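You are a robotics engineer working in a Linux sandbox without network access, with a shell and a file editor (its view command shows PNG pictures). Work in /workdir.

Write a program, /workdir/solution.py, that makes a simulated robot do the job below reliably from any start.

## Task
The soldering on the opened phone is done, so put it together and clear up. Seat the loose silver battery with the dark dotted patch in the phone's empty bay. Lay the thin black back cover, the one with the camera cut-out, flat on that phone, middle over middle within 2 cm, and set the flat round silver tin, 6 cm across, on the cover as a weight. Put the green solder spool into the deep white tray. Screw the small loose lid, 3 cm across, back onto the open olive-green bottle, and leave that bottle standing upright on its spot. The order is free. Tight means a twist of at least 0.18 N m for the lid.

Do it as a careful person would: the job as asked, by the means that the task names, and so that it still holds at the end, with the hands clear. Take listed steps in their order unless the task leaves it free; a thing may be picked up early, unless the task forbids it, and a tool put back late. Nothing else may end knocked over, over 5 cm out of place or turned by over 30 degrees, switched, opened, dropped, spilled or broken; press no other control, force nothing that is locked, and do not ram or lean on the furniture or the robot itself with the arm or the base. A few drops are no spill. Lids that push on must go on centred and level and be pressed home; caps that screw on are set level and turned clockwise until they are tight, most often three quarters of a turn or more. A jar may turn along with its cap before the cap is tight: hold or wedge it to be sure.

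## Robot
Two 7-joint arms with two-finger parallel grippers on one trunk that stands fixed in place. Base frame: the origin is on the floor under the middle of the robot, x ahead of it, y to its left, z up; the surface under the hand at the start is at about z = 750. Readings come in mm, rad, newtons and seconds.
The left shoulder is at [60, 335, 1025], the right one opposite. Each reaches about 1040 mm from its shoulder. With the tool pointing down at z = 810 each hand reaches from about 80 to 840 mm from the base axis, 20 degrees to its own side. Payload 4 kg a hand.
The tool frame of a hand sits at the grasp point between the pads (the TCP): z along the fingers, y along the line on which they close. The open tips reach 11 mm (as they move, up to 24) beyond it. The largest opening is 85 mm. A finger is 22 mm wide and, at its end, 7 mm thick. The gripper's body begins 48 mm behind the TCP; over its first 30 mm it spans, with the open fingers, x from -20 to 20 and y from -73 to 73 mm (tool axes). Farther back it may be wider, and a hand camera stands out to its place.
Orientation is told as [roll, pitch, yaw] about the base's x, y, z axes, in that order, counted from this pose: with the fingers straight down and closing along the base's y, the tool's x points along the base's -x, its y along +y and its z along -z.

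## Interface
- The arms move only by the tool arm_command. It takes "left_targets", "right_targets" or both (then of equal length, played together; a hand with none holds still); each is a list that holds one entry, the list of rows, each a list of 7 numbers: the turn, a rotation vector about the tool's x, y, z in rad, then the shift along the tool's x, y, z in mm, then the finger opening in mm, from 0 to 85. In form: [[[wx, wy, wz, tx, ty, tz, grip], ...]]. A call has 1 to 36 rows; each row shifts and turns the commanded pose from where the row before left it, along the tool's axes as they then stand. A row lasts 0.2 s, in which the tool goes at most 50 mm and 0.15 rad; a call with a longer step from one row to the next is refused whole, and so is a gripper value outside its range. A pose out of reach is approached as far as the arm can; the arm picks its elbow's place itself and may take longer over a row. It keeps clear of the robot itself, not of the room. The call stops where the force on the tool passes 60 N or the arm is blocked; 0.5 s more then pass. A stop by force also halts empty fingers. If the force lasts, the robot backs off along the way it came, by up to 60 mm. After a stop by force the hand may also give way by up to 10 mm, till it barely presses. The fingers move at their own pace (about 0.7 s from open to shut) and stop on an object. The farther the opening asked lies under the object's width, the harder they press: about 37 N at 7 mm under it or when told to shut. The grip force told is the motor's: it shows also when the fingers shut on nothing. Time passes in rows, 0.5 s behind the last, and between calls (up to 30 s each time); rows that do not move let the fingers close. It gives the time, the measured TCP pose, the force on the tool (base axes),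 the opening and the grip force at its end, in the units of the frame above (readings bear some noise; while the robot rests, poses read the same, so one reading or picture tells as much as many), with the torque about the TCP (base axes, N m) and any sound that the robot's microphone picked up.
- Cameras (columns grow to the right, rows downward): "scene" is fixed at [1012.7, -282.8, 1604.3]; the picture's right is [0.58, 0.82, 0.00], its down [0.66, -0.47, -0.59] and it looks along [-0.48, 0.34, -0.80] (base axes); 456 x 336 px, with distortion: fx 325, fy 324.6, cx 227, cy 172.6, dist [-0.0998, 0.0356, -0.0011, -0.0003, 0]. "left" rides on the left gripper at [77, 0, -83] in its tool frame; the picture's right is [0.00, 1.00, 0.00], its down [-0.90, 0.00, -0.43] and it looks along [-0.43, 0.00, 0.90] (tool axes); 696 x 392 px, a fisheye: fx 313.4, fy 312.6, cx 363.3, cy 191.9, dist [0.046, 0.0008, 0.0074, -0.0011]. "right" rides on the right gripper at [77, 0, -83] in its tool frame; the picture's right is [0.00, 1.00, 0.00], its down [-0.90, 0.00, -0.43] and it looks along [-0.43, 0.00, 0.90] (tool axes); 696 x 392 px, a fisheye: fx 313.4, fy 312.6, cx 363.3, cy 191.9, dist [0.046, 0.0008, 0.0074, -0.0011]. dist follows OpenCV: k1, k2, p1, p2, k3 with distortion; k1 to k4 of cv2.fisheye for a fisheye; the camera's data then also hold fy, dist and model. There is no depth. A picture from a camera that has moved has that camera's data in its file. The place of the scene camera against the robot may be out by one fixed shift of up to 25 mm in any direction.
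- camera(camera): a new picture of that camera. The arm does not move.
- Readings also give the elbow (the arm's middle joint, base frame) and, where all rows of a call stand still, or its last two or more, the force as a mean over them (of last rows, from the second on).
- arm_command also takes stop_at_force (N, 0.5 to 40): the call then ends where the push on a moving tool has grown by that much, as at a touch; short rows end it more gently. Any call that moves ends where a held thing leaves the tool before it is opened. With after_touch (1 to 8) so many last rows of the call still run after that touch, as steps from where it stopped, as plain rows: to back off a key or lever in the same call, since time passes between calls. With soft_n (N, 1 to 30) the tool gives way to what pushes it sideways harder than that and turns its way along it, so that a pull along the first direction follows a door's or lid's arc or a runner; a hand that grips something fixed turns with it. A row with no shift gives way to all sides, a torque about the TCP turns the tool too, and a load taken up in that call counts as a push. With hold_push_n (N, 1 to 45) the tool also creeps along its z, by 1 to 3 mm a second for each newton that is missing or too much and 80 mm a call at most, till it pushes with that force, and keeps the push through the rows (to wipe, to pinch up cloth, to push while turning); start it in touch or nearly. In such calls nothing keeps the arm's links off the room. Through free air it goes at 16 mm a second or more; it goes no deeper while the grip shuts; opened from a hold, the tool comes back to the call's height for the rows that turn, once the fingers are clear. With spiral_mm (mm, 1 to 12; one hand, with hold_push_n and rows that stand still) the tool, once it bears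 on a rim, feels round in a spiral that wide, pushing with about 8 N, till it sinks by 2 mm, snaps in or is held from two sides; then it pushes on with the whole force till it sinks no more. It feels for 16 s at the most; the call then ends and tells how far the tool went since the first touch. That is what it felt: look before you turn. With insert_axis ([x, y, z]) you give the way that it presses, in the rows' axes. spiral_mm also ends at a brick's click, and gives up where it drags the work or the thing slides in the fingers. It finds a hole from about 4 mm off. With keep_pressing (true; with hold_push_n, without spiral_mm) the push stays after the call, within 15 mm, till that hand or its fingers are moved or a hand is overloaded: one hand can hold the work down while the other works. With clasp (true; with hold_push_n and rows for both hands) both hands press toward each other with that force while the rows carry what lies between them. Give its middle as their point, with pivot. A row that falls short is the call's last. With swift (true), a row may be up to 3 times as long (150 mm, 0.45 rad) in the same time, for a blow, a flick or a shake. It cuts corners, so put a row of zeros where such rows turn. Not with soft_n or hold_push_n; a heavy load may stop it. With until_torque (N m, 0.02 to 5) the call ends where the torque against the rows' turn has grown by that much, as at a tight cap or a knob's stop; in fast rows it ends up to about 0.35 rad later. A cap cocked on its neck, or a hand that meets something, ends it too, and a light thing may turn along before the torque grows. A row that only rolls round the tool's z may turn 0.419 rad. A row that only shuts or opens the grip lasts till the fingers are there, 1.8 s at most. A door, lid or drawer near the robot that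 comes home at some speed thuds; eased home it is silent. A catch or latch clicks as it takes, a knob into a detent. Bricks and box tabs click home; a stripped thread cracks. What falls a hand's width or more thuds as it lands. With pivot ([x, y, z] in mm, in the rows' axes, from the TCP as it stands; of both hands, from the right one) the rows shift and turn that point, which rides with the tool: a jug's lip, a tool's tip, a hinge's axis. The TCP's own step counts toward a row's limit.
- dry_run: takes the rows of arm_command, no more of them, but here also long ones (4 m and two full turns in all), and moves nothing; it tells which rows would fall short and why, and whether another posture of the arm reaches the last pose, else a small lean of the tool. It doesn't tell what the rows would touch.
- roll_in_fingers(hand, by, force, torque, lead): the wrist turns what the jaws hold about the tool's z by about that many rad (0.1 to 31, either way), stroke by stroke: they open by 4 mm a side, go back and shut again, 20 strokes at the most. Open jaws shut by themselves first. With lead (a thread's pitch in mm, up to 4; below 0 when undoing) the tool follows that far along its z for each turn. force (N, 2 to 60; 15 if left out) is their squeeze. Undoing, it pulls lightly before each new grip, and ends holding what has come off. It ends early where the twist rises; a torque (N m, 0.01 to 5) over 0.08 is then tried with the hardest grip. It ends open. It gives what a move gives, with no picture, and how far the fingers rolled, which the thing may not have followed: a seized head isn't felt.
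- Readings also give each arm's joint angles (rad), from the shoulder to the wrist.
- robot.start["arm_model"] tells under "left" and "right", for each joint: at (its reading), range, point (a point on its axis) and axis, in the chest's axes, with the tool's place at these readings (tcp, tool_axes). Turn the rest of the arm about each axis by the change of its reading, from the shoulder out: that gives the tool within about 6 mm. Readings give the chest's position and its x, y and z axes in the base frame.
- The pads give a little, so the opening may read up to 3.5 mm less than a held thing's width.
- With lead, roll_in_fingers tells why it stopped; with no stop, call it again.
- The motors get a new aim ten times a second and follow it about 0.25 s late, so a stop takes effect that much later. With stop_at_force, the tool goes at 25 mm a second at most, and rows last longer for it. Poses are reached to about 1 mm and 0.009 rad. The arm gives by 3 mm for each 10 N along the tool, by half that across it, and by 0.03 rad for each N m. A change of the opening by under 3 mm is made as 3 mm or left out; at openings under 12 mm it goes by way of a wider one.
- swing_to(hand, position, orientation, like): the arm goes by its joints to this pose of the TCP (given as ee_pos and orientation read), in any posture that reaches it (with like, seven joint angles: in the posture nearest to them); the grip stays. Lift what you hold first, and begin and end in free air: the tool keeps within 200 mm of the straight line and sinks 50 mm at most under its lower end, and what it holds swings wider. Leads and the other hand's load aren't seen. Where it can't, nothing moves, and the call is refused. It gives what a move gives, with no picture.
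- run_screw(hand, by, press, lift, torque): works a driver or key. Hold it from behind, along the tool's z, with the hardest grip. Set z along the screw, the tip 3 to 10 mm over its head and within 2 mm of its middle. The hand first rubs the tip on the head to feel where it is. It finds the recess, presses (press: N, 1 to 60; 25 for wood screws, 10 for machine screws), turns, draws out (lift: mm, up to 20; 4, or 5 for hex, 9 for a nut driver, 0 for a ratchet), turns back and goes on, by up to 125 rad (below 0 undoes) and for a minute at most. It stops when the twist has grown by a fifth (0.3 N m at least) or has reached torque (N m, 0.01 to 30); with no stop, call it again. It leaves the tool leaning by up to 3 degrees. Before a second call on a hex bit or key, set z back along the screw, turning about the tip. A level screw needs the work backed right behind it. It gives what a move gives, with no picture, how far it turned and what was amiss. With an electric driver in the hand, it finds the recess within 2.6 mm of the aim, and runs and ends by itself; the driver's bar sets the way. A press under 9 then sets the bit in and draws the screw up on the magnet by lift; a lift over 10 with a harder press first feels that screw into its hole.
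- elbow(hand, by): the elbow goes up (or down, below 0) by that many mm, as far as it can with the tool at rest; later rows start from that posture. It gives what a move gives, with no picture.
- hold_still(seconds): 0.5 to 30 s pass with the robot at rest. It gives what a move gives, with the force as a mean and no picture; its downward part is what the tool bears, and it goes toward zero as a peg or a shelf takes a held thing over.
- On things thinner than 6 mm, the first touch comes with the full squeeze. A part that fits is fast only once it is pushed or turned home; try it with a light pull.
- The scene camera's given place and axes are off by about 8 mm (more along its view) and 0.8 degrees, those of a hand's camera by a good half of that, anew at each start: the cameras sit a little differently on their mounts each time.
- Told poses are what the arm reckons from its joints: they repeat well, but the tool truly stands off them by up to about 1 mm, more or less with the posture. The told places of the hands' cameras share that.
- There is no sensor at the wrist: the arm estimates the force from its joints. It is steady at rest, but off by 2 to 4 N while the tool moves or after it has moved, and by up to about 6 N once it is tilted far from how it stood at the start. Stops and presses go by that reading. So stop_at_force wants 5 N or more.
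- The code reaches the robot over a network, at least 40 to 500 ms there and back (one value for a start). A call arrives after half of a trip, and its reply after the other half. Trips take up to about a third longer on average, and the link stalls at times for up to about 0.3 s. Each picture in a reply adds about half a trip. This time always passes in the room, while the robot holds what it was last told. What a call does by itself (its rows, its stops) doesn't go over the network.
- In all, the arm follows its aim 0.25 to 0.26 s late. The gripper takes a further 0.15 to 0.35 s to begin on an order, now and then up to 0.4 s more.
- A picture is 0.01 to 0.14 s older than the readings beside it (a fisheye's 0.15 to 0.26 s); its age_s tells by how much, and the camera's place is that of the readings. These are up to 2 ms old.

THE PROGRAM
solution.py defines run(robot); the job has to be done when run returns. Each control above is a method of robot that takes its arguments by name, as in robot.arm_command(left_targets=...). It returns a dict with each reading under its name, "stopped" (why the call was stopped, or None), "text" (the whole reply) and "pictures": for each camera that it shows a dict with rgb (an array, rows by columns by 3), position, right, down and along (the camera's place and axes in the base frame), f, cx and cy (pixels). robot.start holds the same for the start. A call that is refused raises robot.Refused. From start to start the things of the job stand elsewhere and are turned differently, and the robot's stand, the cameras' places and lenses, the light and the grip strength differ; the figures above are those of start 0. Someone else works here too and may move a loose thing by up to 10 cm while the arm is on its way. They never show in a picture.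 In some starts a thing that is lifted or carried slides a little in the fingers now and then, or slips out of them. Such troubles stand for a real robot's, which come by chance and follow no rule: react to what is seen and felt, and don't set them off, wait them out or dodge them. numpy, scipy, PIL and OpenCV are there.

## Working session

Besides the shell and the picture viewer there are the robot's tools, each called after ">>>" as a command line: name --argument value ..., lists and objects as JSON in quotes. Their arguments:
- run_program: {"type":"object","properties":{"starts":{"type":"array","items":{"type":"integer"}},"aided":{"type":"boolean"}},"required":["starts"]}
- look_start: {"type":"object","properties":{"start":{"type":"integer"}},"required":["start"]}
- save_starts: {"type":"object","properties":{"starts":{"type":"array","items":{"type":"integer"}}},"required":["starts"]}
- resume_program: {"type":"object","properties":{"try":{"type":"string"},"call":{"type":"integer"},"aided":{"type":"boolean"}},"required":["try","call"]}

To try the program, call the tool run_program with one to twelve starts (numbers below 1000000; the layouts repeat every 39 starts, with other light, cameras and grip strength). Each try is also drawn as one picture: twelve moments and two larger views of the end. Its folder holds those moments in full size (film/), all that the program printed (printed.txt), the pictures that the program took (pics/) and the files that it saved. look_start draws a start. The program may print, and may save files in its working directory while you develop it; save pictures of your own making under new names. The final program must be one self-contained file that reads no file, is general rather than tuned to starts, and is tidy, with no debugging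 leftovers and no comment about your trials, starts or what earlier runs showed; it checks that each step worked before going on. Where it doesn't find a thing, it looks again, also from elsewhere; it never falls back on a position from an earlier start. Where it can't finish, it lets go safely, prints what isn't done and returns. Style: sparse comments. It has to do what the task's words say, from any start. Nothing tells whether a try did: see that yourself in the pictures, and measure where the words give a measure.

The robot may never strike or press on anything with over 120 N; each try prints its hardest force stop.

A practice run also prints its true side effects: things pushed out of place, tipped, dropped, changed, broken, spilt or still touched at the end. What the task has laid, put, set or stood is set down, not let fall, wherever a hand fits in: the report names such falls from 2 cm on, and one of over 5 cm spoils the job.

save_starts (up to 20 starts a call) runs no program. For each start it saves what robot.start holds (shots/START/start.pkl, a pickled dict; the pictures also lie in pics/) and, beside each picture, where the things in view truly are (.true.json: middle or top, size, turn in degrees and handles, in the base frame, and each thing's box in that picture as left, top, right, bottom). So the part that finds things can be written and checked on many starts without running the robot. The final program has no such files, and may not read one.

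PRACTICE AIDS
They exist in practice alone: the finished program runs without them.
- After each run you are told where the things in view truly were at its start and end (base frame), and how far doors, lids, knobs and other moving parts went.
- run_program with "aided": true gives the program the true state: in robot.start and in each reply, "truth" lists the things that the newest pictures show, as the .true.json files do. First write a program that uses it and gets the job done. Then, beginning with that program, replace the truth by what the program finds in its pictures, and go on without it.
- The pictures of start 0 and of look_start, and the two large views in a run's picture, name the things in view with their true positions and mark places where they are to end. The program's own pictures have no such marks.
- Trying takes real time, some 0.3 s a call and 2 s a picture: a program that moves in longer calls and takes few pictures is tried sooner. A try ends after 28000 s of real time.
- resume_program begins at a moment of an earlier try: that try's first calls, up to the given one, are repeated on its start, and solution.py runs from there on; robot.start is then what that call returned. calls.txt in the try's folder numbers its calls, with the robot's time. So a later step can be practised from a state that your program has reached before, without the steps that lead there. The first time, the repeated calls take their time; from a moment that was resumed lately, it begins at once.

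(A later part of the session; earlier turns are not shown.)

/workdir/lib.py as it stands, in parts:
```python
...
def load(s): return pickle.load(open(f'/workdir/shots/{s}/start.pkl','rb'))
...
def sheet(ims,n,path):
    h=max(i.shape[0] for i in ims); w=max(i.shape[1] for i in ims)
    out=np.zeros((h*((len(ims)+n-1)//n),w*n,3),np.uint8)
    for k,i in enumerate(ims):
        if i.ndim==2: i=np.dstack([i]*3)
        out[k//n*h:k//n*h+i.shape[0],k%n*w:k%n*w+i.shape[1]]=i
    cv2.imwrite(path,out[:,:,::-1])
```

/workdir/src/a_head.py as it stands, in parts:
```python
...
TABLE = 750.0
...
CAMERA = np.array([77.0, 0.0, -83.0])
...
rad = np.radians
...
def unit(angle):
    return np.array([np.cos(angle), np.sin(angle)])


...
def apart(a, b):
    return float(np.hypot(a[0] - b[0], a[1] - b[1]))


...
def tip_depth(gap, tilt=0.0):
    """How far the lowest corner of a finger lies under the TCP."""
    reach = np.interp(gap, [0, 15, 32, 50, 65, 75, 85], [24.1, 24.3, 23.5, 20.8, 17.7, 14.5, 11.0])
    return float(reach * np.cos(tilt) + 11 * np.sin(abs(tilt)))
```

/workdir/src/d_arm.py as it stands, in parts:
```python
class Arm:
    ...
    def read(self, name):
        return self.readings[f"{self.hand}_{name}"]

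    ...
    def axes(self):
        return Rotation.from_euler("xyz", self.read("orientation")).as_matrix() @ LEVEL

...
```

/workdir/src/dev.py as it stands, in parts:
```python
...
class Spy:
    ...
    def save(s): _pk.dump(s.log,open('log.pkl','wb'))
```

```bash
cd /workdir/src && cat > b_view.py <<'E'

class View:
    """A hand camera's picture; `mount` corrects its given pose (mrad, then mm, in its own axes)."""

    def __init__(self, picture, gap, mount=None, white=(1.0, 1.0, 1.0)):
        self.picture, self.gap = picture, gap
        self.focal = np.array([picture["f"], picture["fy"]])
        self.middle = np.array([picture["cx"], picture["cy"]])
        self.axes = np.array([picture["right"], picture["down"], picture["along"]], float).T
        self.position = np.array(picture["position"], float)
        if mount is not None:
            self.position = self.position + self.axes @ mount[3:]
            self.axes = self.axes @ Rotation.from_rotvec(mount[:3] / 1000).as_matrix()
        self.image = np.asarray(picture["rgb"], np.float32) / np.float32(white)
        self.clear = self.free_pixels()

    def bend(self, angle):
        k, square = self.picture["dist"], angle * angle
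        return 1 + square * (k[0] + square * (k[1] + square * (k[2] + square * k[3])))

    def lens(self, local):
        off = np.hypot(local[..., 0], local[..., 1]) + 1e-9
        angle = np.minimum(np.arctan2(off, local[..., 2]), 1.4)
        return local[..., :2] * (angle * self.bend(angle) / off)[..., None] * self.focal + self.middle

    def pixels(self, points):
        return self.lens((np.asarray(points, float) - self.position) @ self.axes)

    def rays(self, pixels):
        """Unit directions in the camera's own axes."""
        flat = (pixels - self.middle) / self.focal
        angle = bent = np.linalg.norm(flat, axis=-1) + 1e-9
        for _ in range(8):
            angle = bent / self.bend(angle)
        return np.concatenate([flat * (np.sin(angle) / bent)[..., None], np.cos(angle)[..., None]], -1)

    def free_pixels(self):
        """Pixels that show neither the fingers nor the dark edge of the lens."""
        clear = np.zeros(self.image.shape[:2], np.uint8)
        cv2.circle(clear, tuple(int(v) for v in self.middle), 335, 1, -1)
        clear[:3], clear[-3:] = 0, 0
        half, tip = self.gap / 2, tip_depth(self.gap)
        pad = [(half - 1.5, tip + 2), (half + 10, tip + 2), (half - 1.5, tip - 42), (half + 22, tip - 42)]
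        link = [(half + 2, tip - 40), (half + 30, tip - 36), (10, -52), (76, -52)]
        to_camera = np.array([[0, 1, 0], [-0.903, 0, -0.43], [-0.43, 0, 0.903]])
        for side, (outline, depth) in itertools.product((-1, 1), ((pad, 14), (link, 21))):
            corners = np.array([(x, side * y, z) for y, z in outline for x in (-depth, depth)])
            hull = cv2.convexHull(self.lens((corners - CAMERA) @ to_camera.T).astype(np.int32))
            cv2.fillConvexPoly(clear, hull, 0)
        return clear

    def sample(self, points, blur=0.0):
        """Colours at a grid of points, and where these are in view."""
        uv = self.pixels(points).astype(np.float32)
        image = cv2.GaussianBlur(self.image, (0, 0), blur) if blur else self.image
        colours = cv2.remap(image, uv, None, cv2.INTER_LINEAR, borderMode=cv2.BORDER_REPLICATE)
        return colours, cv2.remap(self.clear, uv, None, cv2.INTER_NEAREST) > 0


def grid(centre, half, step, z, yaw=0.0):
    """Level grid of points; rows run along `yaw`, columns to the left of it."""
    along, across = (np.arange(-round(h / step), round(h / step) + 1) * step for h in half)
    xy = np.asarray(centre[:2]) + along[:, None, None] * unit(yaw) + across[None, :, None] * unit(yaw + np.pi / 2)
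    return np.dstack([xy, np.full(xy.shape[:2], z)])


def calibrate(views):
    """The mount error under which the rays to matched features meet best."""
    sift, features = cv2.SIFT_create(1500, contrastThreshold=0.02), []
    points = grid((600, 60), (330, 400), 0.7, TABLE + 6)
    for view in views:
        colours, seen = view.sample(points)
        grey = colours.mean(axis=2)
        grey = np.clip(grey * 200 / np.percentile(grey[seen], 90), 0, 255).astype(np.uint8)
        near = seen & (np.linalg.norm(points - view.position, axis=2) < 460)
        keys, marks = sift.detectAndCompute(grey, cv2.erode(near.astype(np.uint8), np.ones((15, 15))))
        if len(keys) > 10:
            places = points[0, 0] + 0.7 * np.array([(k.pt[1] - 0.25, k.pt[0] - 0.25, 0) for k in keys])
            features.append((view, places, marks, view.rays(view.pixels(places))))
    pairs = []
    for a, b in itertools.combinations(features, 2):
        good = [(m.queryIdx, m.trainIdx) for m, n in cv2.BFMatcher().knnMatch(a[2], b[2], k=2)
                if m.distance < 0.75 * n.distance and apart(a[1][m.queryIdx], b[1][m.trainIdx]) < 35]
        if len(good) >= 8:
            first, second = np.array(good).T
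            pairs.append((a[0], a[3][first], b[0], b[3][second]))

    def misses(mount):
        turn, out = Rotation.from_rotvec(mount[:3] / 1000).as_matrix(), [mount / [8, 8, 8, 4, 4, 4]]
        for a, rays_a, b, rays_b in pairs:
            rays_a, rays_b = rays_a @ (a.axes @ turn).T, rays_b @ (b.axes @ turn).T
            base = b.position - a.position + (b.axes - a.axes) @ mount[3:]
            scale = np.sqrt((np.cross(base, rays_a) ** 2).sum(1) + (np.cross(base, rays_b) ** 2).sum(1))
            out.append(np.cross(rays_a, rays_b) @ base / scale * a.focal[0] / 0.4)
        return np.concatenate(out)

    mount = least_squares(misses, np.zeros(6), loss="soft_l1").x
    return least_squares(misses, mount, loss="cauchy").x

E
cd .. && cat > ds.py <<'E'
import pickle,glob,os,sys,time
import numpy as np,cv2
from lib import sheet
_src=''.join(open('/workdir/src/'+f).read() for f in ('a_head.py','b_view.py','c_find.py') if os.path.exists('/workdir/src/'+f))
exec(compile(_src,'parts','exec'))
def shots(f):
    out=[];rd={};T={}
    for n,k,r in pickle.load(open(f,'rb')):
        rd={**rd,**{a:b for a,b in r.items() if a.startswith(('left_','right_'))}}
        for t in r.get('truth',[]):
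            if t['name']=='lid' and t['centre'][0]>900: continue
            if t['name']=='white tray' and 'top' not in t: t={**t,'top':t['centre']}
            T={**T,t['name']:t}
        if n=='camera' and k['camera']=='left': out.append((r['pictures']['left'],rd,T))
    return out
RUNS=[f for f in sorted(glob.glob('/workdir/runs/01[56]*/log.pkl')) if '015_start9' not in f and 'start17' not in f]
def mount_of(f,S):
    c=f[:-7]+'mount.npy'
    if not os.path.exists(c): np.save(c,calibrate([View(p,r['left_finger_gap']) for p,r,T in S[:6]]))
    return np.load(c)
def ctr(t): return np.array(t.get('top',t.get('centre')),float)
def u8(a): return np.clip(a,0,255).astype(np.uint8)
E
python3 - <<'E'
from ds import *
np.set_printoptions(precision=1,suppress=True)
ims=[]
for f in RUNS:
    S=shots(f); t=time.time(); m=mount_of(f,S); t=time.time()-t
    m2=calibrate([View(p,r['left_finger_gap']) for p,r,T in S])
    print(f[14:25],m,m2,'%.1fs'%t,[np.median(p['rgb'][20:120,250:450].reshape(-1,3),0) for p,r,T in S[3:5]+S[12:13]])
S=shots(RUNS[2])
for i in (0,6,8):
    v=View(S[i][0],S[i][1]['left_finger_gap']); im=v.image.copy(); im[v.clear==0]=im[v.clear==0]*1.5+[60,0,0]; ims.append(u8(im))
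sheet(ims,2,'v/a.png')
E
```

```text
015_start27 [ 8.  -3.1  2.2  3.4 -0.7  2.2] [ 7.7 -2.1  3.9  3.  -1.   3.5] 2.3s [array([163., 186., 191.]), array([142., 162., 165.]), array([181., 205., 211.])]
015_start6/ [-4.6  4.6 -7.1  0.2 -1.1 -0.8] [-5.3  6.7 -6.6 -0.5 -1.4 -0.4] 2.0s [array([164., 161., 155.]), array([163., 160., 154.]), array([155., 151., 145.])]
016_start29 [ 2.5 -0.3 -6.4  0.9  3.1 -1.1] [-1.4  0.2 -7.5  0.6  1.8 -1.3] 1.8s [array([172., 173., 169.]), array([164., 165., 161.]), array([160., 161., 158.])]
016_start40 [4.3 2.9 0.5 1.2 7.8 2.2] [4.7 4.3 0.5 0.6 7.8 2.2] 1.9s [array([196., 196., 190.]), array([199., 200., 194.]), array([195., 195., 189.])]
016_start41 [  7.8   0.4 -10.7  -2.3  -2.8  -1. ] [ 6.2  1.1 -9.9 -2.5 -3.3 -0.7] 2.0s [array([187., 187., 179.]), array([204., 205., 196.]), array([201., 202., 193.])]
016_start43 [ 0.8  2.4  6.1  0.9  3.  -1.5] [-2.8  4.1  6.8  0.4  1.7 -0.6] 2.1s [array([175., 178., 176.]), array([198., 201., 198.]), array([199., 192., 172.])]
016_start58 [-4.8  7.3  7.5  1.3  3.   2.2] [-6.1  6.9  7.8  1.5  2.6  2.3] 2.1s [array([199., 200., 192.]), array([182., 183., 176.]), array([179., 179., 173.])]
016_start62 [ 2.1 -1.5 -1.1  4.3 -1.9 -5.4] [-1.9 -0.   1.1  3.6 -3.4 -3.1] 1.8s [array([185., 185., 180.]), array([171., 172., 167.]), array([185., 183., 176.])]
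016_start72 [ 0.7  0.4  7.   2.6  2.8 -5. ] [-2.7  1.8  8.6  2.2  1.5 -3.3] 2.1s [array([193., 184., 172.]), array([197., 188., 175.]), array([200., 191., 177.])]
016_start77 [15.8  5.5 -3.2  2.2 -1.9 -1.1] [11.8  6.1 -3.5  2.  -3.2 -0.3] 2.2s [array([226., 216., 203.]), array([224., 214., 202.]), array([237., 226., 211.])]
016_start9/ [ 8.4 -0.5  0.6  0.8 -7.3 -3.9] [ 8.2  0.8 -0.7  0.4 -7.2 -5.5] 2.0s [array([185., 185., 178.]), array([188., 188., 180.]), array([187., 187., 179.])]
```

View /workdir/v/a.png

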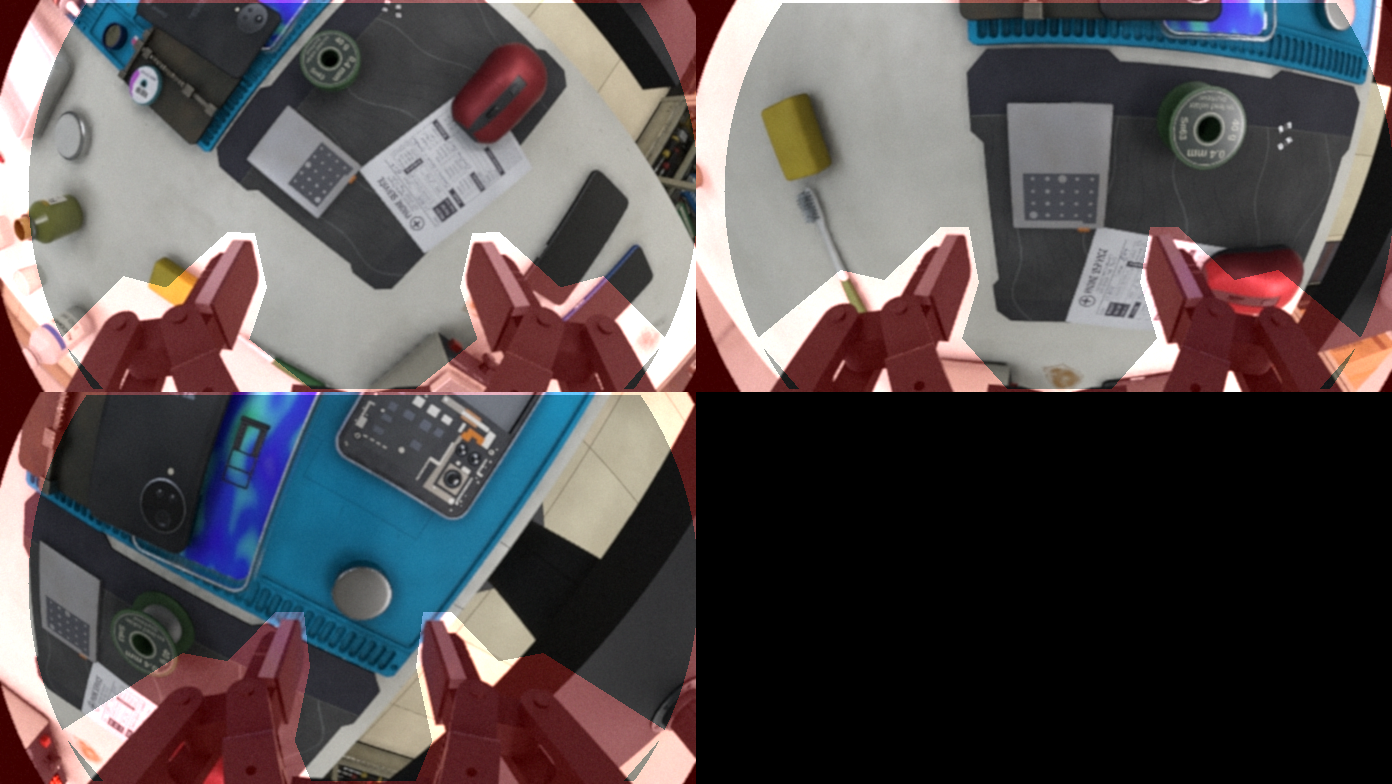

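```bash
cd /workdir && python3 - <<'E'
s=open('src/b_view.py').read()
s=s.replace("""    def __init__(self, picture, gap, mount=None, white=(1.0, 1.0, 1.0)):
        self.picture, self.gap = picture, gap
        self.focal = np.array([picture["f"], picture["fy"]])
        self.middle = np.array([picture["cx"], picture["cy"]])
        self.axes = np.array([picture["right"], picture["down"], picture["along"]], float).T
        self.position = np.array(picture["position"], float)
        if mount is not None:
            self.position = self.position + self.axes @ mount[3:]
            self.axes = self.axes @ Rotation.from_rotvec(mount[:3] / 1000).as_matrix()
        self.image = np.asarray(picture["rgb"], np.float32) / np.float32(white)
        self.clear = self.free_pixels()
""","""    def __init__(self, picture, gap, mount=(0.0,) * 6, white=(1.0, 1.0, 1.0)):
        self.picture, self.gap = picture, gap
        self.focal = np.array([picture["f"], picture["fy"]])
        self.middle = np.array([picture["cx"], picture["cy"]])
        given = np.array([picture["right"], picture["down"], picture["along"]], float).T
        turn, shift = Rotation.from_rotvec(np.array(mount[:3]) / 1000).as_matrix(), np.array(mount[3:])
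        self.axes = given @ turn
        self.position = np.array(picture["position"], float) + given @ shift
        self.image = np.asarray(picture["rgb"], np.float32) / np.float32(white)
        self.clear = self.free_pixels(turn, shift)
""")
s=s.replace("def free_pixels(self):","def free_pixels(self, turn, shift):")
s=s.replace("""            hull = cv2.convexHull(self.lens((corners - CAMERA) @ to_camera.T).astype(np.int32))
            cv2.fillConvexPoly(clear, hull, 0)""","""            local = ((corners - CAMERA) @ to_camera.T - shift) @ turn
            cv2.fillConvexPoly(clear, cv2.convexHull(self.lens(local).astype(np.int32)), 0)""")
s=s.replace("link = [(half + 2, tip - 40), (half + 30, tip - 36), (10, -52), (76, -52)]","link = [(half + 2, tip - 42), (half + 26, tip - 42), (10, -54), (72, -54)]")
open('src/b_view.py','w').write(s)
s=open('ds.py').read()
s=s.replace("for p,r,T in S[:6]]))","for p,r,T in S]))").replace("mount.npy","mount2.npy")
s+='''
def views(f):
    S=shots(f); m=mount_of(f,S); w=np.median(np.concatenate([p['rgb'][20:120,250:450].reshape(-1,3) for p,r,T in S[3:5]]),0)
    return [(View(p,r['left_finger_gap'],m,w),T) for p,r,T in S]
'''
open('ds.py','w').write(s)
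E
python3 - <<'E'
from ds import *
V=[views(f) for f in RUNS]
def crop(v,T,n,z,half,step):
    c,s=v.sample(grid(ctr(T[n]),half,step,z,rad(T[n]['yaw']))); c[~s]*=.5; return u8(c*200)
rows=[]
for n,i,z,half in [('opened phone',9,759.4,(90,45)),('back cover',10,767,(90,45)),('phone battery',6,756,(55,45))]:
    rows.append(np.hstack([crop(*V[k][i],n,z,half,.4) for k in (0,2,3,5,7,9)]))
cv2.imwrite('v/a.png',np.vstack(rows)[:,:,::-1])
E
```

```text
(no output)
```

View /workdir/v/a.png

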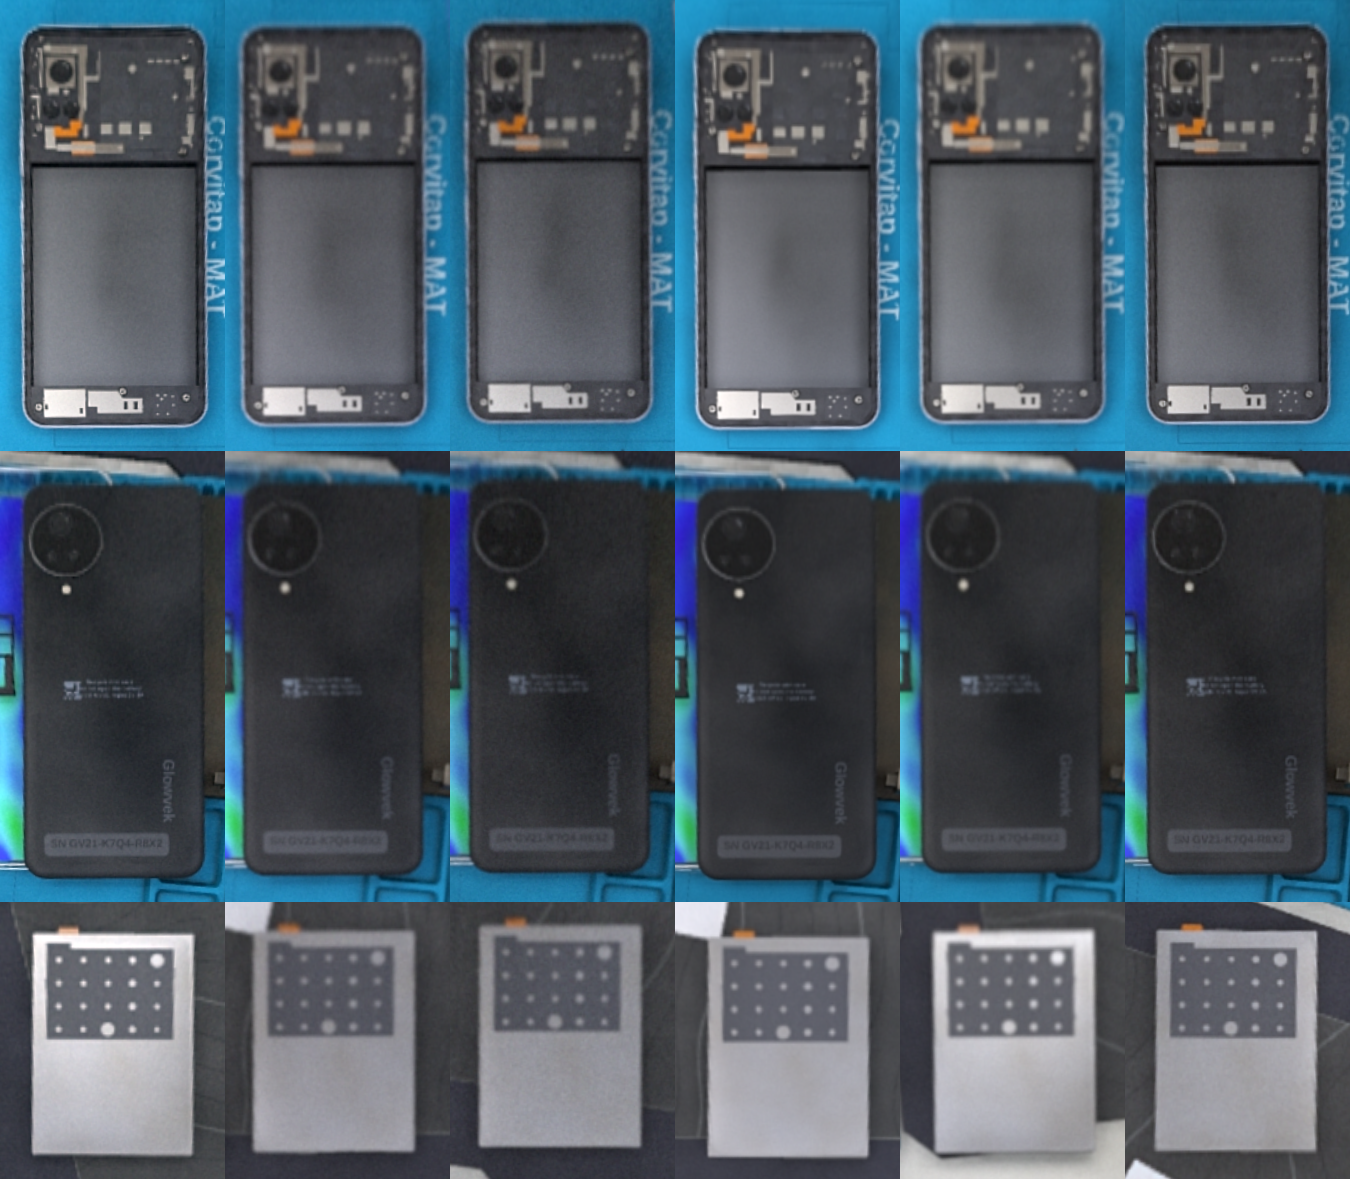

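```bash
cd /workdir && python3 - <<'E'
from ds import *
V=[views(f) for f in RUNS]
def mean(n,i,z,half,step):
    ims=[]
    for k in range(len(V)):
        if n=='opened phone' and k==1: continue
        v,T=V[k][i]; ims.append(v.sample(grid(ctr(T[n]),half,step,z,rad(T[n]['yaw'])))[0])
    ref=ims[0].mean(2); Ws=[]
    hp=lambda g: g-cv2.GaussianBlur(g,(0,0),15)
    for im in ims:
        W=np.eye(2,3,dtype=np.float32)
        _,W=cv2.findTransformECC(cv2.GaussianBlur(hp(ref),(0,0),4),cv2.GaussianBlur(hp(im.mean(2)),(0,0),4),W,cv2.MOTION_AFFINE,(3,100,1e-5),None,5); Ws.append(np.vstack([W,[0,0,1]]))
    M=np.linalg.inv(np.mean(Ws,0)); c=np.array([ref.shape[1]/2,ref.shape[0]/2,1])
    print(n,np.round([((W@M@c-c)[:2]*step) for W in Ws],1).tolist())
    return np.mean([cv2.warpAffine(im,(W@M)[:2],ref.shape[::-1],flags=cv2.INTER_LINEAR|cv2.WARP_INVERSE_MAP,borderMode=cv2.BORDER_REPLICATE) for im,W in zip(ims,Ws)],0)
out=[]
for n,i,z,half,g in [('opened phone',9,759.4,(85,40),260),('back cover',10,767,(85,40),450),('phone battery',6,756,(50,40),220)]:
    m=mean(n,i,z,half,1/6); np.save('v/mean_%s.npy'%n[-5:],m); im=u8(m*g).copy(); h,w=im.shape[:2]
    for a in range(-80,81,10):
        r=h//2+a*6; c=w//2+a*6
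        if 0<=r<h: im[r,::4]=(255,255,0); cv2.putText(im,str(a),(0,r-2),0,.4,(255,255,0))
        if 0<=c<w: im[::4,c]=(255,255,0); cv2.putText(im,str(a),(c+2,10),0,.4,(255,255,0))
    out.append(im)
sheet(out,3,'v/a.png')
E
```

```text
Traceback (most recent call last):
  File "<stdin>", line 18, in <module>
  File "<stdin>", line 12, in mean
cv2.error: OpenCV(4.12.0) /io/opencv/modules/video/src/ecc.cpp:589: error: (-7:Iterations do not converge) The algorithm stopped before its convergence. The correlation is going to be minimized. Images may be uncorrelated or non-overlapped in function 'findTransformECC'
```

View /workdir/v/a.png

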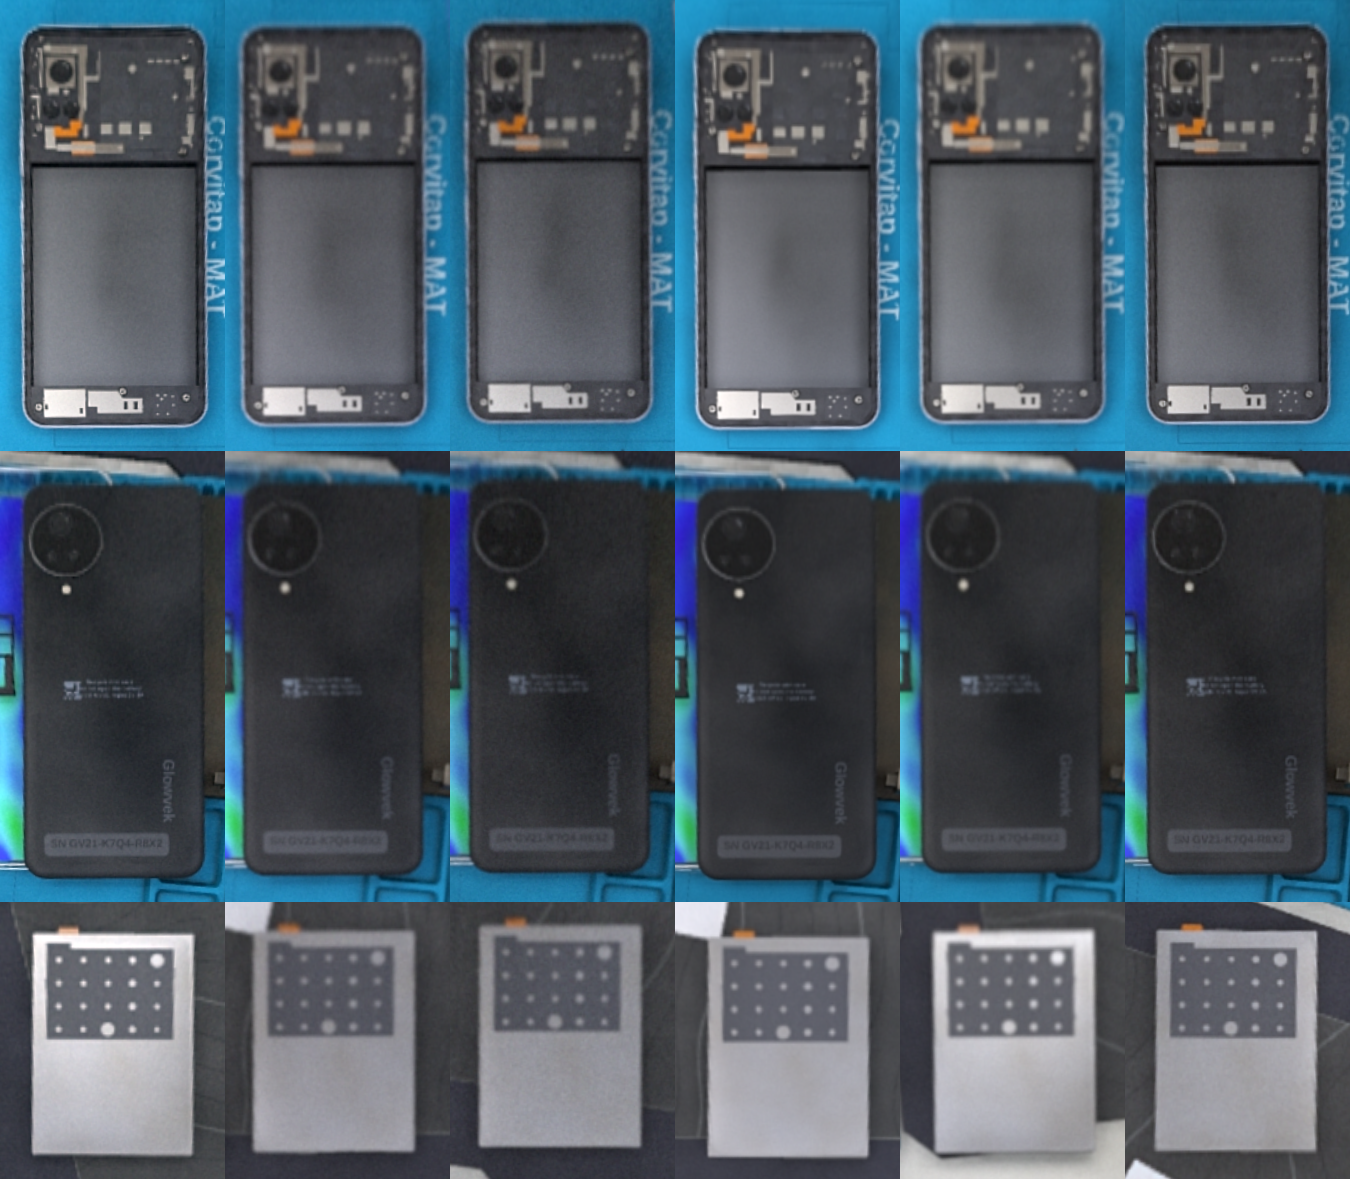

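```bash
cd /workdir; ls; ls src; cat src/a_head.py; cat src/b_view.py
```

```text
cal1.py
ds.py
e1.py
e2.py
e3.py
e4.py
e5.py
e6.py
e7.py
e8.py
lib.py
pics
q0.npy
runs
shots
solution.py
src
start0
tab.py
tab.txt
v
xcore.py
a_head.py
b_view.py
d_arm.py
dev.py
x_collect.py
import itertools

import cv2
import numpy as np
from scipy.optimize import least_squares
from scipy.spatial.transform import Rotation

TABLE = 750.0
SHOULDER = {"left": np.array([60.0, 335.0, 1025.0]), "right": np.array([60.0, -335.0, 1025.0])}
WRIST = 309.5
CAMERA = np.array([77.0, 0.0, -83.0])
LEVEL = np.diag([-1.0, 1.0, -1.0])
UP = np.array([0.0, 0.0, 1.0])
rad = np.radians


class Trouble(Exception):
    """A step did not go as planned."""


def wrap(angle):
    return (angle + np.pi) % (2 * np.pi) - np.pi


def unit(angle):
    return np.array([np.cos(angle), np.sin(angle)])


def at(xy, z):
    return np.array([xy[0], xy[1], z], float)


def apart(a, b):
    return float(np.hypot(a[0] - b[0], a[1] - b[1]))


def bearing(point, hand="left"):
    return float(np.arctan2(point[1] - SHOULDER[hand][1], point[0] - SHOULDER[hand][0]))


def frame(heading, tilt):
    """Tool axes whose camera side faces `heading` and whose fingers lean that way by `tilt`."""
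    x = at(unit(heading) * np.cos(tilt), np.sin(tilt))
    z = at(unit(heading) * np.sin(tilt), -np.cos(tilt))
    return np.column_stack([x, np.cross(z, x), z])


def tip_depth(gap, tilt=0.0):
    """How far the lowest corner of a finger lies under the TCP."""
    reach = np.interp(gap, [0, 15, 32, 50, 65, 75, 85], [24.1, 24.3, 23.5, 20.8, 17.7, 14.5, 11.0])
    return float(reach * np.cos(tilt) + 11 * np.sin(abs(tilt)))


class View:
    """A hand camera's picture; `mount` corrects its given pose (mrad, then mm, in its own axes)."""

    def __init__(self, picture, gap, mount=(0.0,) * 6, white=(1.0, 1.0, 1.0)):
        self.picture, self.gap = picture, gap
        self.focal = np.array([picture["f"], picture["fy"]])
        self.middle = np.array([picture["cx"], picture["cy"]])
        given = np.array([picture["right"], picture["down"], picture["along"]], float).T
        turn, shift = Rotation.from_rotvec(np.array(mount[:3]) / 1000).as_matrix(), np.array(mount[3:])
        self.axes = given @ turn
        self.position = np.array(picture["position"], float) + given @ shift
        self.image = np.asarray(picture["rgb"], np.float32) / np.float32(white)
        self.clear = self.free_pixels(turn, shift)

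    def bend(self, angle):
        k, square = self.picture["dist"], angle * angle
        return 1 + square * (k[0] + square * (k[1] + square * (k[2] + square * k[3])))

    def lens(self, local):
        off = np.hypot(local[..., 0], local[..., 1]) + 1e-9
        angle = np.minimum(np.arctan2(off, local[..., 2]), 1.4)
        return local[..., :2] * (angle * self.bend(angle) / off)[..., None] * self.focal + self.middle

    def pixels(self, points):
        return self.lens((np.asarray(points, float) - self.position) @ self.axes)

    def rays(self, pixels):
        """Unit directions in the camera's own axes."""
        flat = (pixels - self.middle) / self.focal
        angle = bent = np.linalg.norm(flat, axis=-1) + 1e-9
        for _ in range(8):
            angle = bent / self.bend(angle)
        return np.concatenate([flat * (np.sin(angle) / bent)[..., None], np.cos(angle)[..., None]], -1)

    def free_pixels(self, turn, shift):
        """Pixels that show neither the fingers nor the dark edge of the lens."""
        clear = np.zeros(self.image.shape[:2], np.uint8)
        cv2.circle(clear, tuple(int(v) for v in self.middle), 335, 1, -1)
        clear[:3], clear[-3:] = 0, 0
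        half, tip = self.gap / 2, tip_depth(self.gap)
        pad = [(half - 1.5, tip + 2), (half + 10, tip + 2), (half - 1.5, tip - 42), (half + 22, tip - 42)]
        link = [(half + 2, tip - 42), (half + 26, tip - 42), (10, -54), (72, -54)]
        to_camera = np.array([[0, 1, 0], [-0.903, 0, -0.43], [-0.43, 0, 0.903]])
        for side, (outline, depth) in itertools.product((-1, 1), ((pad, 14), (link, 21))):
            corners = np.array([(x, side * y, z) for y, z in outline for x in (-depth, depth)])
            local = ((corners - CAMERA) @ to_camera.T - shift) @ turn
            cv2.fillConvexPoly(clear, cv2.convexHull(self.lens(local).astype(np.int32)), 0)
        return clear

    def sample(self, points, blur=0.0):
        """Colours at a grid of points, and where these are in view."""
        uv = self.pixels(points).astype(np.float32)
        image = cv2.GaussianBlur(self.image, (0, 0), blur) if blur else self.image
        colours = cv2.remap(image, uv, None, cv2.INTER_LINEAR, borderMode=cv2.BORDER_REPLICATE)
        return colours, cv2.remap(self.clear, uv, None, cv2.INTER_NEAREST) > 0


def grid(centre, half, step, z, yaw=0.0):
    """Level grid of points; rows run along `yaw`, columns to the left of it."""
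    along, across = (np.arange(-round(h / step), round(h / step) + 1) * step for h in half)
    xy = np.asarray(centre[:2]) + along[:, None, None] * unit(yaw) + across[None, :, None] * unit(yaw + np.pi / 2)
    return np.dstack([xy, np.full(xy.shape[:2], z)])


def calibrate(views):
    """The mount error under which the rays to matched features meet best."""
    sift, features = cv2.SIFT_create(1500, contrastThreshold=0.02), []
    points = grid((600, 60), (330, 400), 0.7, TABLE + 6)
    for view in views:
        colours, seen = view.sample(points)
        grey = colours.mean(axis=2)
        grey = np.clip(grey * 200 / np.percentile(grey[seen], 90), 0, 255).astype(np.uint8)
        near = seen & (np.linalg.norm(points - view.position, axis=2) < 460)
        keys, marks = sift.detectAndCompute(grey, cv2.erode(near.astype(np.uint8), np.ones((15, 15))))
        if len(keys) > 10:
            places = points[0, 0] + 0.7 * np.array([(k.pt[1] - 0.25, k.pt[0] - 0.25, 0) for k in keys])
            features.append((view, places, marks, view.rays(view.pixels(places))))
    pairs = []
    for a, b in itertools.combinations(features, 2):
        good = [(m.queryIdx, m.trainIdx) for m, n in cv2.BFMatcher().knnMatch(a[2], b[2], k=2)
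                if m.distance < 0.75 * n.distance and apart(a[1][m.queryIdx], b[1][m.trainIdx]) < 35]
        if len(good) >= 8:
            first, second = np.array(good).T
            pairs.append((a[0], a[3][first], b[0], b[3][second]))

    def misses(mount):
        turn, out = Rotation.from_rotvec(mount[:3] / 1000).as_matrix(), [mount / [8, 8, 8, 4, 4, 4]]
        for a, rays_a, b, rays_b in pairs:
            rays_a, rays_b = rays_a @ (a.axes @ turn).T, rays_b @ (b.axes @ turn).T
            base = b.position - a.position + (b.axes - a.axes) @ mount[3:]
            scale = np.sqrt((np.cross(base, rays_a) ** 2).sum(1) + (np.cross(base, rays_b) ** 2).sum(1))
            out.append(np.cross(rays_a, rays_b) @ base / scale * a.focal[0] / 0.4)
        return np.concatenate(out)

    mount = least_squares(misses, np.zeros(6), loss="soft_l1").x
    return least_squares(misses, mount, loss="cauchy").x
```

```bash
cd /workdir; cat src/d_arm.py; cat src/dev.py; cat src/x_collect.py; cat ds.py
```

```text
class Arm:
    """One arm, moved by TCP position, heading and tilt."""

    def __init__(self, robot, hand, readings):
        self.robot, self.hand, self.readings = robot, hand, readings
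        self.grip = min(85.0, self.gap)

    def read(self, name):
        return self.readings[f"{self.hand}_{name}"]

    @property
    def pos(self):
        return np.array(self.read("ee_pos"), float)

    @property
    def axes(self):
        return Rotation.from_euler("xyz", self.read("orientation")).as_matrix() @ LEVEL

    @property
    def gap(self):
        return float(self.read("finger_gap"))

    @property
    def tilt(self):
        axes = self.axes
        return float(np.arctan2(axes[2, 0], -axes[2, 2]))

    @property
    def heading(self):
        """Counted on the branch that the last joint is on, so that no turn crosses its stop."""
        axes = self.axes
        spin = self.read("joint angles")[6] * (1 if self.hand == "right" else -1)
        rough = bearing(self.pos, self.hand) + spin
        return rough + wrap(np.arctan2(axes[0, 1], -axes[1, 1]) - rough)

    def call(self, control, **arguments):
        self.readings.update(getattr(self.robot, control)(**arguments))
        return self.readings["stopped"]

    def send(self, rows, **options):
        for first in range(0, len(rows), 36):
            part = [[float(v) for v in row] + [float(self.grip)] for row in rows[first:first + 36]]
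            stopped = self.call("arm_command", **{f"{self.hand}_targets": [part]}, **options)
            if stopped:
                return stopped
        return None

    def rows(self, points, heading, tilt, step):
        """Rows through `points`, with the turn spread evenly over the whole way."""
        way = np.array([self.pos, *points], float)
        start, lean = self.heading, self.tilt
        ahead = bearing(way[-1], self.hand)
        heading = start if heading is None else ahead + wrap(heading - ahead)
        tilt = lean if tilt is None else tilt
        legs = np.linalg.norm(np.diff(way, axis=0), axis=1) + 1e-6
        turn = np.hypot(heading - start, tilt - lean)
        marks = np.r_[0, np.cumsum(legs)] / legs.sum()
        rows, axes, here = [], self.axes, way[0]
        for leg, begin, end in zip(legs, marks, marks[1:]):
            count = int(np.ceil(max(leg / step, turn * (end - begin) / 0.125)))
            for share in np.linspace(begin, end, count + 1)[1:]:
                there = np.array([np.interp(share, marks, column) for column in way.T])
                turned = frame(start + (heading - start) * share, lean + (tilt - lean) * share)
                rows.append([*Rotation.from_matrix(axes.T @ turned).as_rotvec(), *(axes.T @ (there - here))])
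                axes, here = turned, there
        return rows

    def go(self, *points, heading=None, tilt=None, grip=None, step=45.0, settle=False):
        if grip is not None:
            self.grip = grip
        stopped = self.send(self.rows(points, heading, tilt, step) + [[0] * 6] * (2 if settle else 0))
        if stopped or np.linalg.norm(self.pos - points[-1]) > 25:
            raise Trouble(f"the {self.hand} arm did not get there ({stopped or 'out of reach'})")

    def swing(self, point, heading, tilt, bend):
        """Go there by the joints, ending with the elbow straight above the arm."""
        side = 1 if self.hand == "right" else -1
        like = [side * bearing(point, self.hand), 0.5, 0.0, 1.7, 0.0, bend, 0.0]
        turn = Rotation.from_matrix(frame(heading, tilt) @ LEVEL).as_euler("xyz")
        stopped = self.call("swing_to", hand=self.hand, position=[float(v) for v in point],
                            orientation=[float(v) for v in turn], like=like)
        if stopped:
            raise Trouble(f"the {self.hand} arm did not get there ({stopped})")

    def set_grip(self, grip):
        self.grip = grip
        self.send([[0] * 6])


import pickle as _pk, traceback as _tb
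class Spy:
    def __init__(s,rb): s.rb=rb; s.start=rb.start; s.Refused=rb.Refused; s.log=[('start',{},rb.start)]; s.truth={}; s.upd(rb.start)
    def upd(s,r):
        for t in r.get('truth',[]): s.truth[t['name']]=t
    def __getattr__(s,n):
        f=getattr(s.rb,n)
        def g(**k):
            r=f(**k); s.log.append((n,k,r)); s.upd(r); return r
        return g
    def save(s): _pk.dump(s.log,open('log.pkl','wb'))

SURVEY=[((510,220),-140,15,290),((450,-10),-45,3,280),((760,-120),-35,32,330),((850,80),-15,42,330),((790,280),0,30,330),((540,140),65,22,290)]
def viewpose(xy,heading,tilt,distance):
    axes=frame(heading,tilt); ray=axes@np.array([-0.33,0,0.944])
    return at(xy,TABLE)-ray*distance-axes@CAMERA
def run(robot):
    rb=Spy(robot); R=dict(robot.start); L=Arm(rb,'left',R); Rt=Arm(rb,'right',R)
    try:
        Rt.go(Rt.pos+[0,60,20],grip=30)
        Rt.swing([730,-190,1240],rad(12),rad(62),0.3)
        rb.camera(camera='right')
        for xy,h,t,d in SURVEY:
            L.go(viewpose(xy,rad(h),rad(t),d),heading=rad(h),tilt=rad(t),settle=True); rb.camera(camera='left')
        T=rb.truth
        def P(n): return np.array(T[n].get('centre',T[n].get('top')))
        def view(n,h,t,z,g):
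            p=P(n); L.go(at(p,900),heading=h,tilt=t,grip=g); L.go(at(p,z),settle=True); rb.camera(camera='left'); L.go(at(p,900))
        near=lambda n: min([rad(T[n]['yaw']),rad(T[n]['yaw'])+np.pi],key=lambda h: abs(wrap(h-bearing(P(n))+.5)))
        view('phone battery',near('phone battery'),0,860,73)
        view('solder spool',rad(-95),rad(36),850,70)
        view('lid',rad(-60),0,825,50)
        view('opened phone',rad(-90),0,825,85)
        view('back cover',rad(-85),0,835,85)
        view('white tray',bearing(P('white tray')),rad(46),880,85)
        view('alcohol pad tin',bearing(P('alcohol pad tin')),rad(46),875,85)
        p=P('flux bottle'); h=bearing(p); L.go(at(p[:2]-unit(h)*70,880),heading=h,tilt=rad(50),settle=True); rb.camera(camera='left')
    except Exception: _tb.print_exc()
    rb.save()
import pickle,glob,os,sys,time
import numpy as np,cv2
from lib import sheet
_src=''.join(open('/workdir/src/'+f).read() for f in ('a_head.py','b_view.py','c_find.py') if os.path.exists('/workdir/src/'+f))
exec(compile(_src,'parts','exec'))
def shots(f):
    out=[];rd={};T={}
    for n,k,r in pickle.load(open(f,'rb')):
        rd={**rd,**{a:b for a,b in r.items() if a.startswith(('left_','right_'))}}
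        for t in r.get('truth',[]):
            if t['name']=='lid' and t['centre'][0]>900: continue
            if t['name']=='white tray' and 'top' not in t: t={**t,'top':t['centre']}
            T={**T,t['name']:t}
        if n=='camera' and k['camera']=='left': out.append((r['pictures']['left'],rd,T))
    return out
RUNS=[f for f in sorted(glob.glob('/workdir/runs/01[56]*/log.pkl')) if '015_start9' not in f and 'start17' not in f]
def mount_of(f,S):
    c=f[:-7]+'mount2.npy'
    if not os.path.exists(c): np.save(c,calibrate([View(p,r['left_finger_gap']) for p,r,T in S]))
    return np.load(c)
def ctr(t): return np.array(t.get('top',t.get('centre')),float)
def u8(a): return np.clip(a,0,255).astype(np.uint8)

def views(f):
    S=shots(f); m=mount_of(f,S); w=np.median(np.concatenate([p['rgb'][20:120,250:450].reshape(-1,3) for p,r,T in S[3:5]]),0)
    return [(View(p,r['left_finger_gap'],m,w),T) for p,r,T in S]
```

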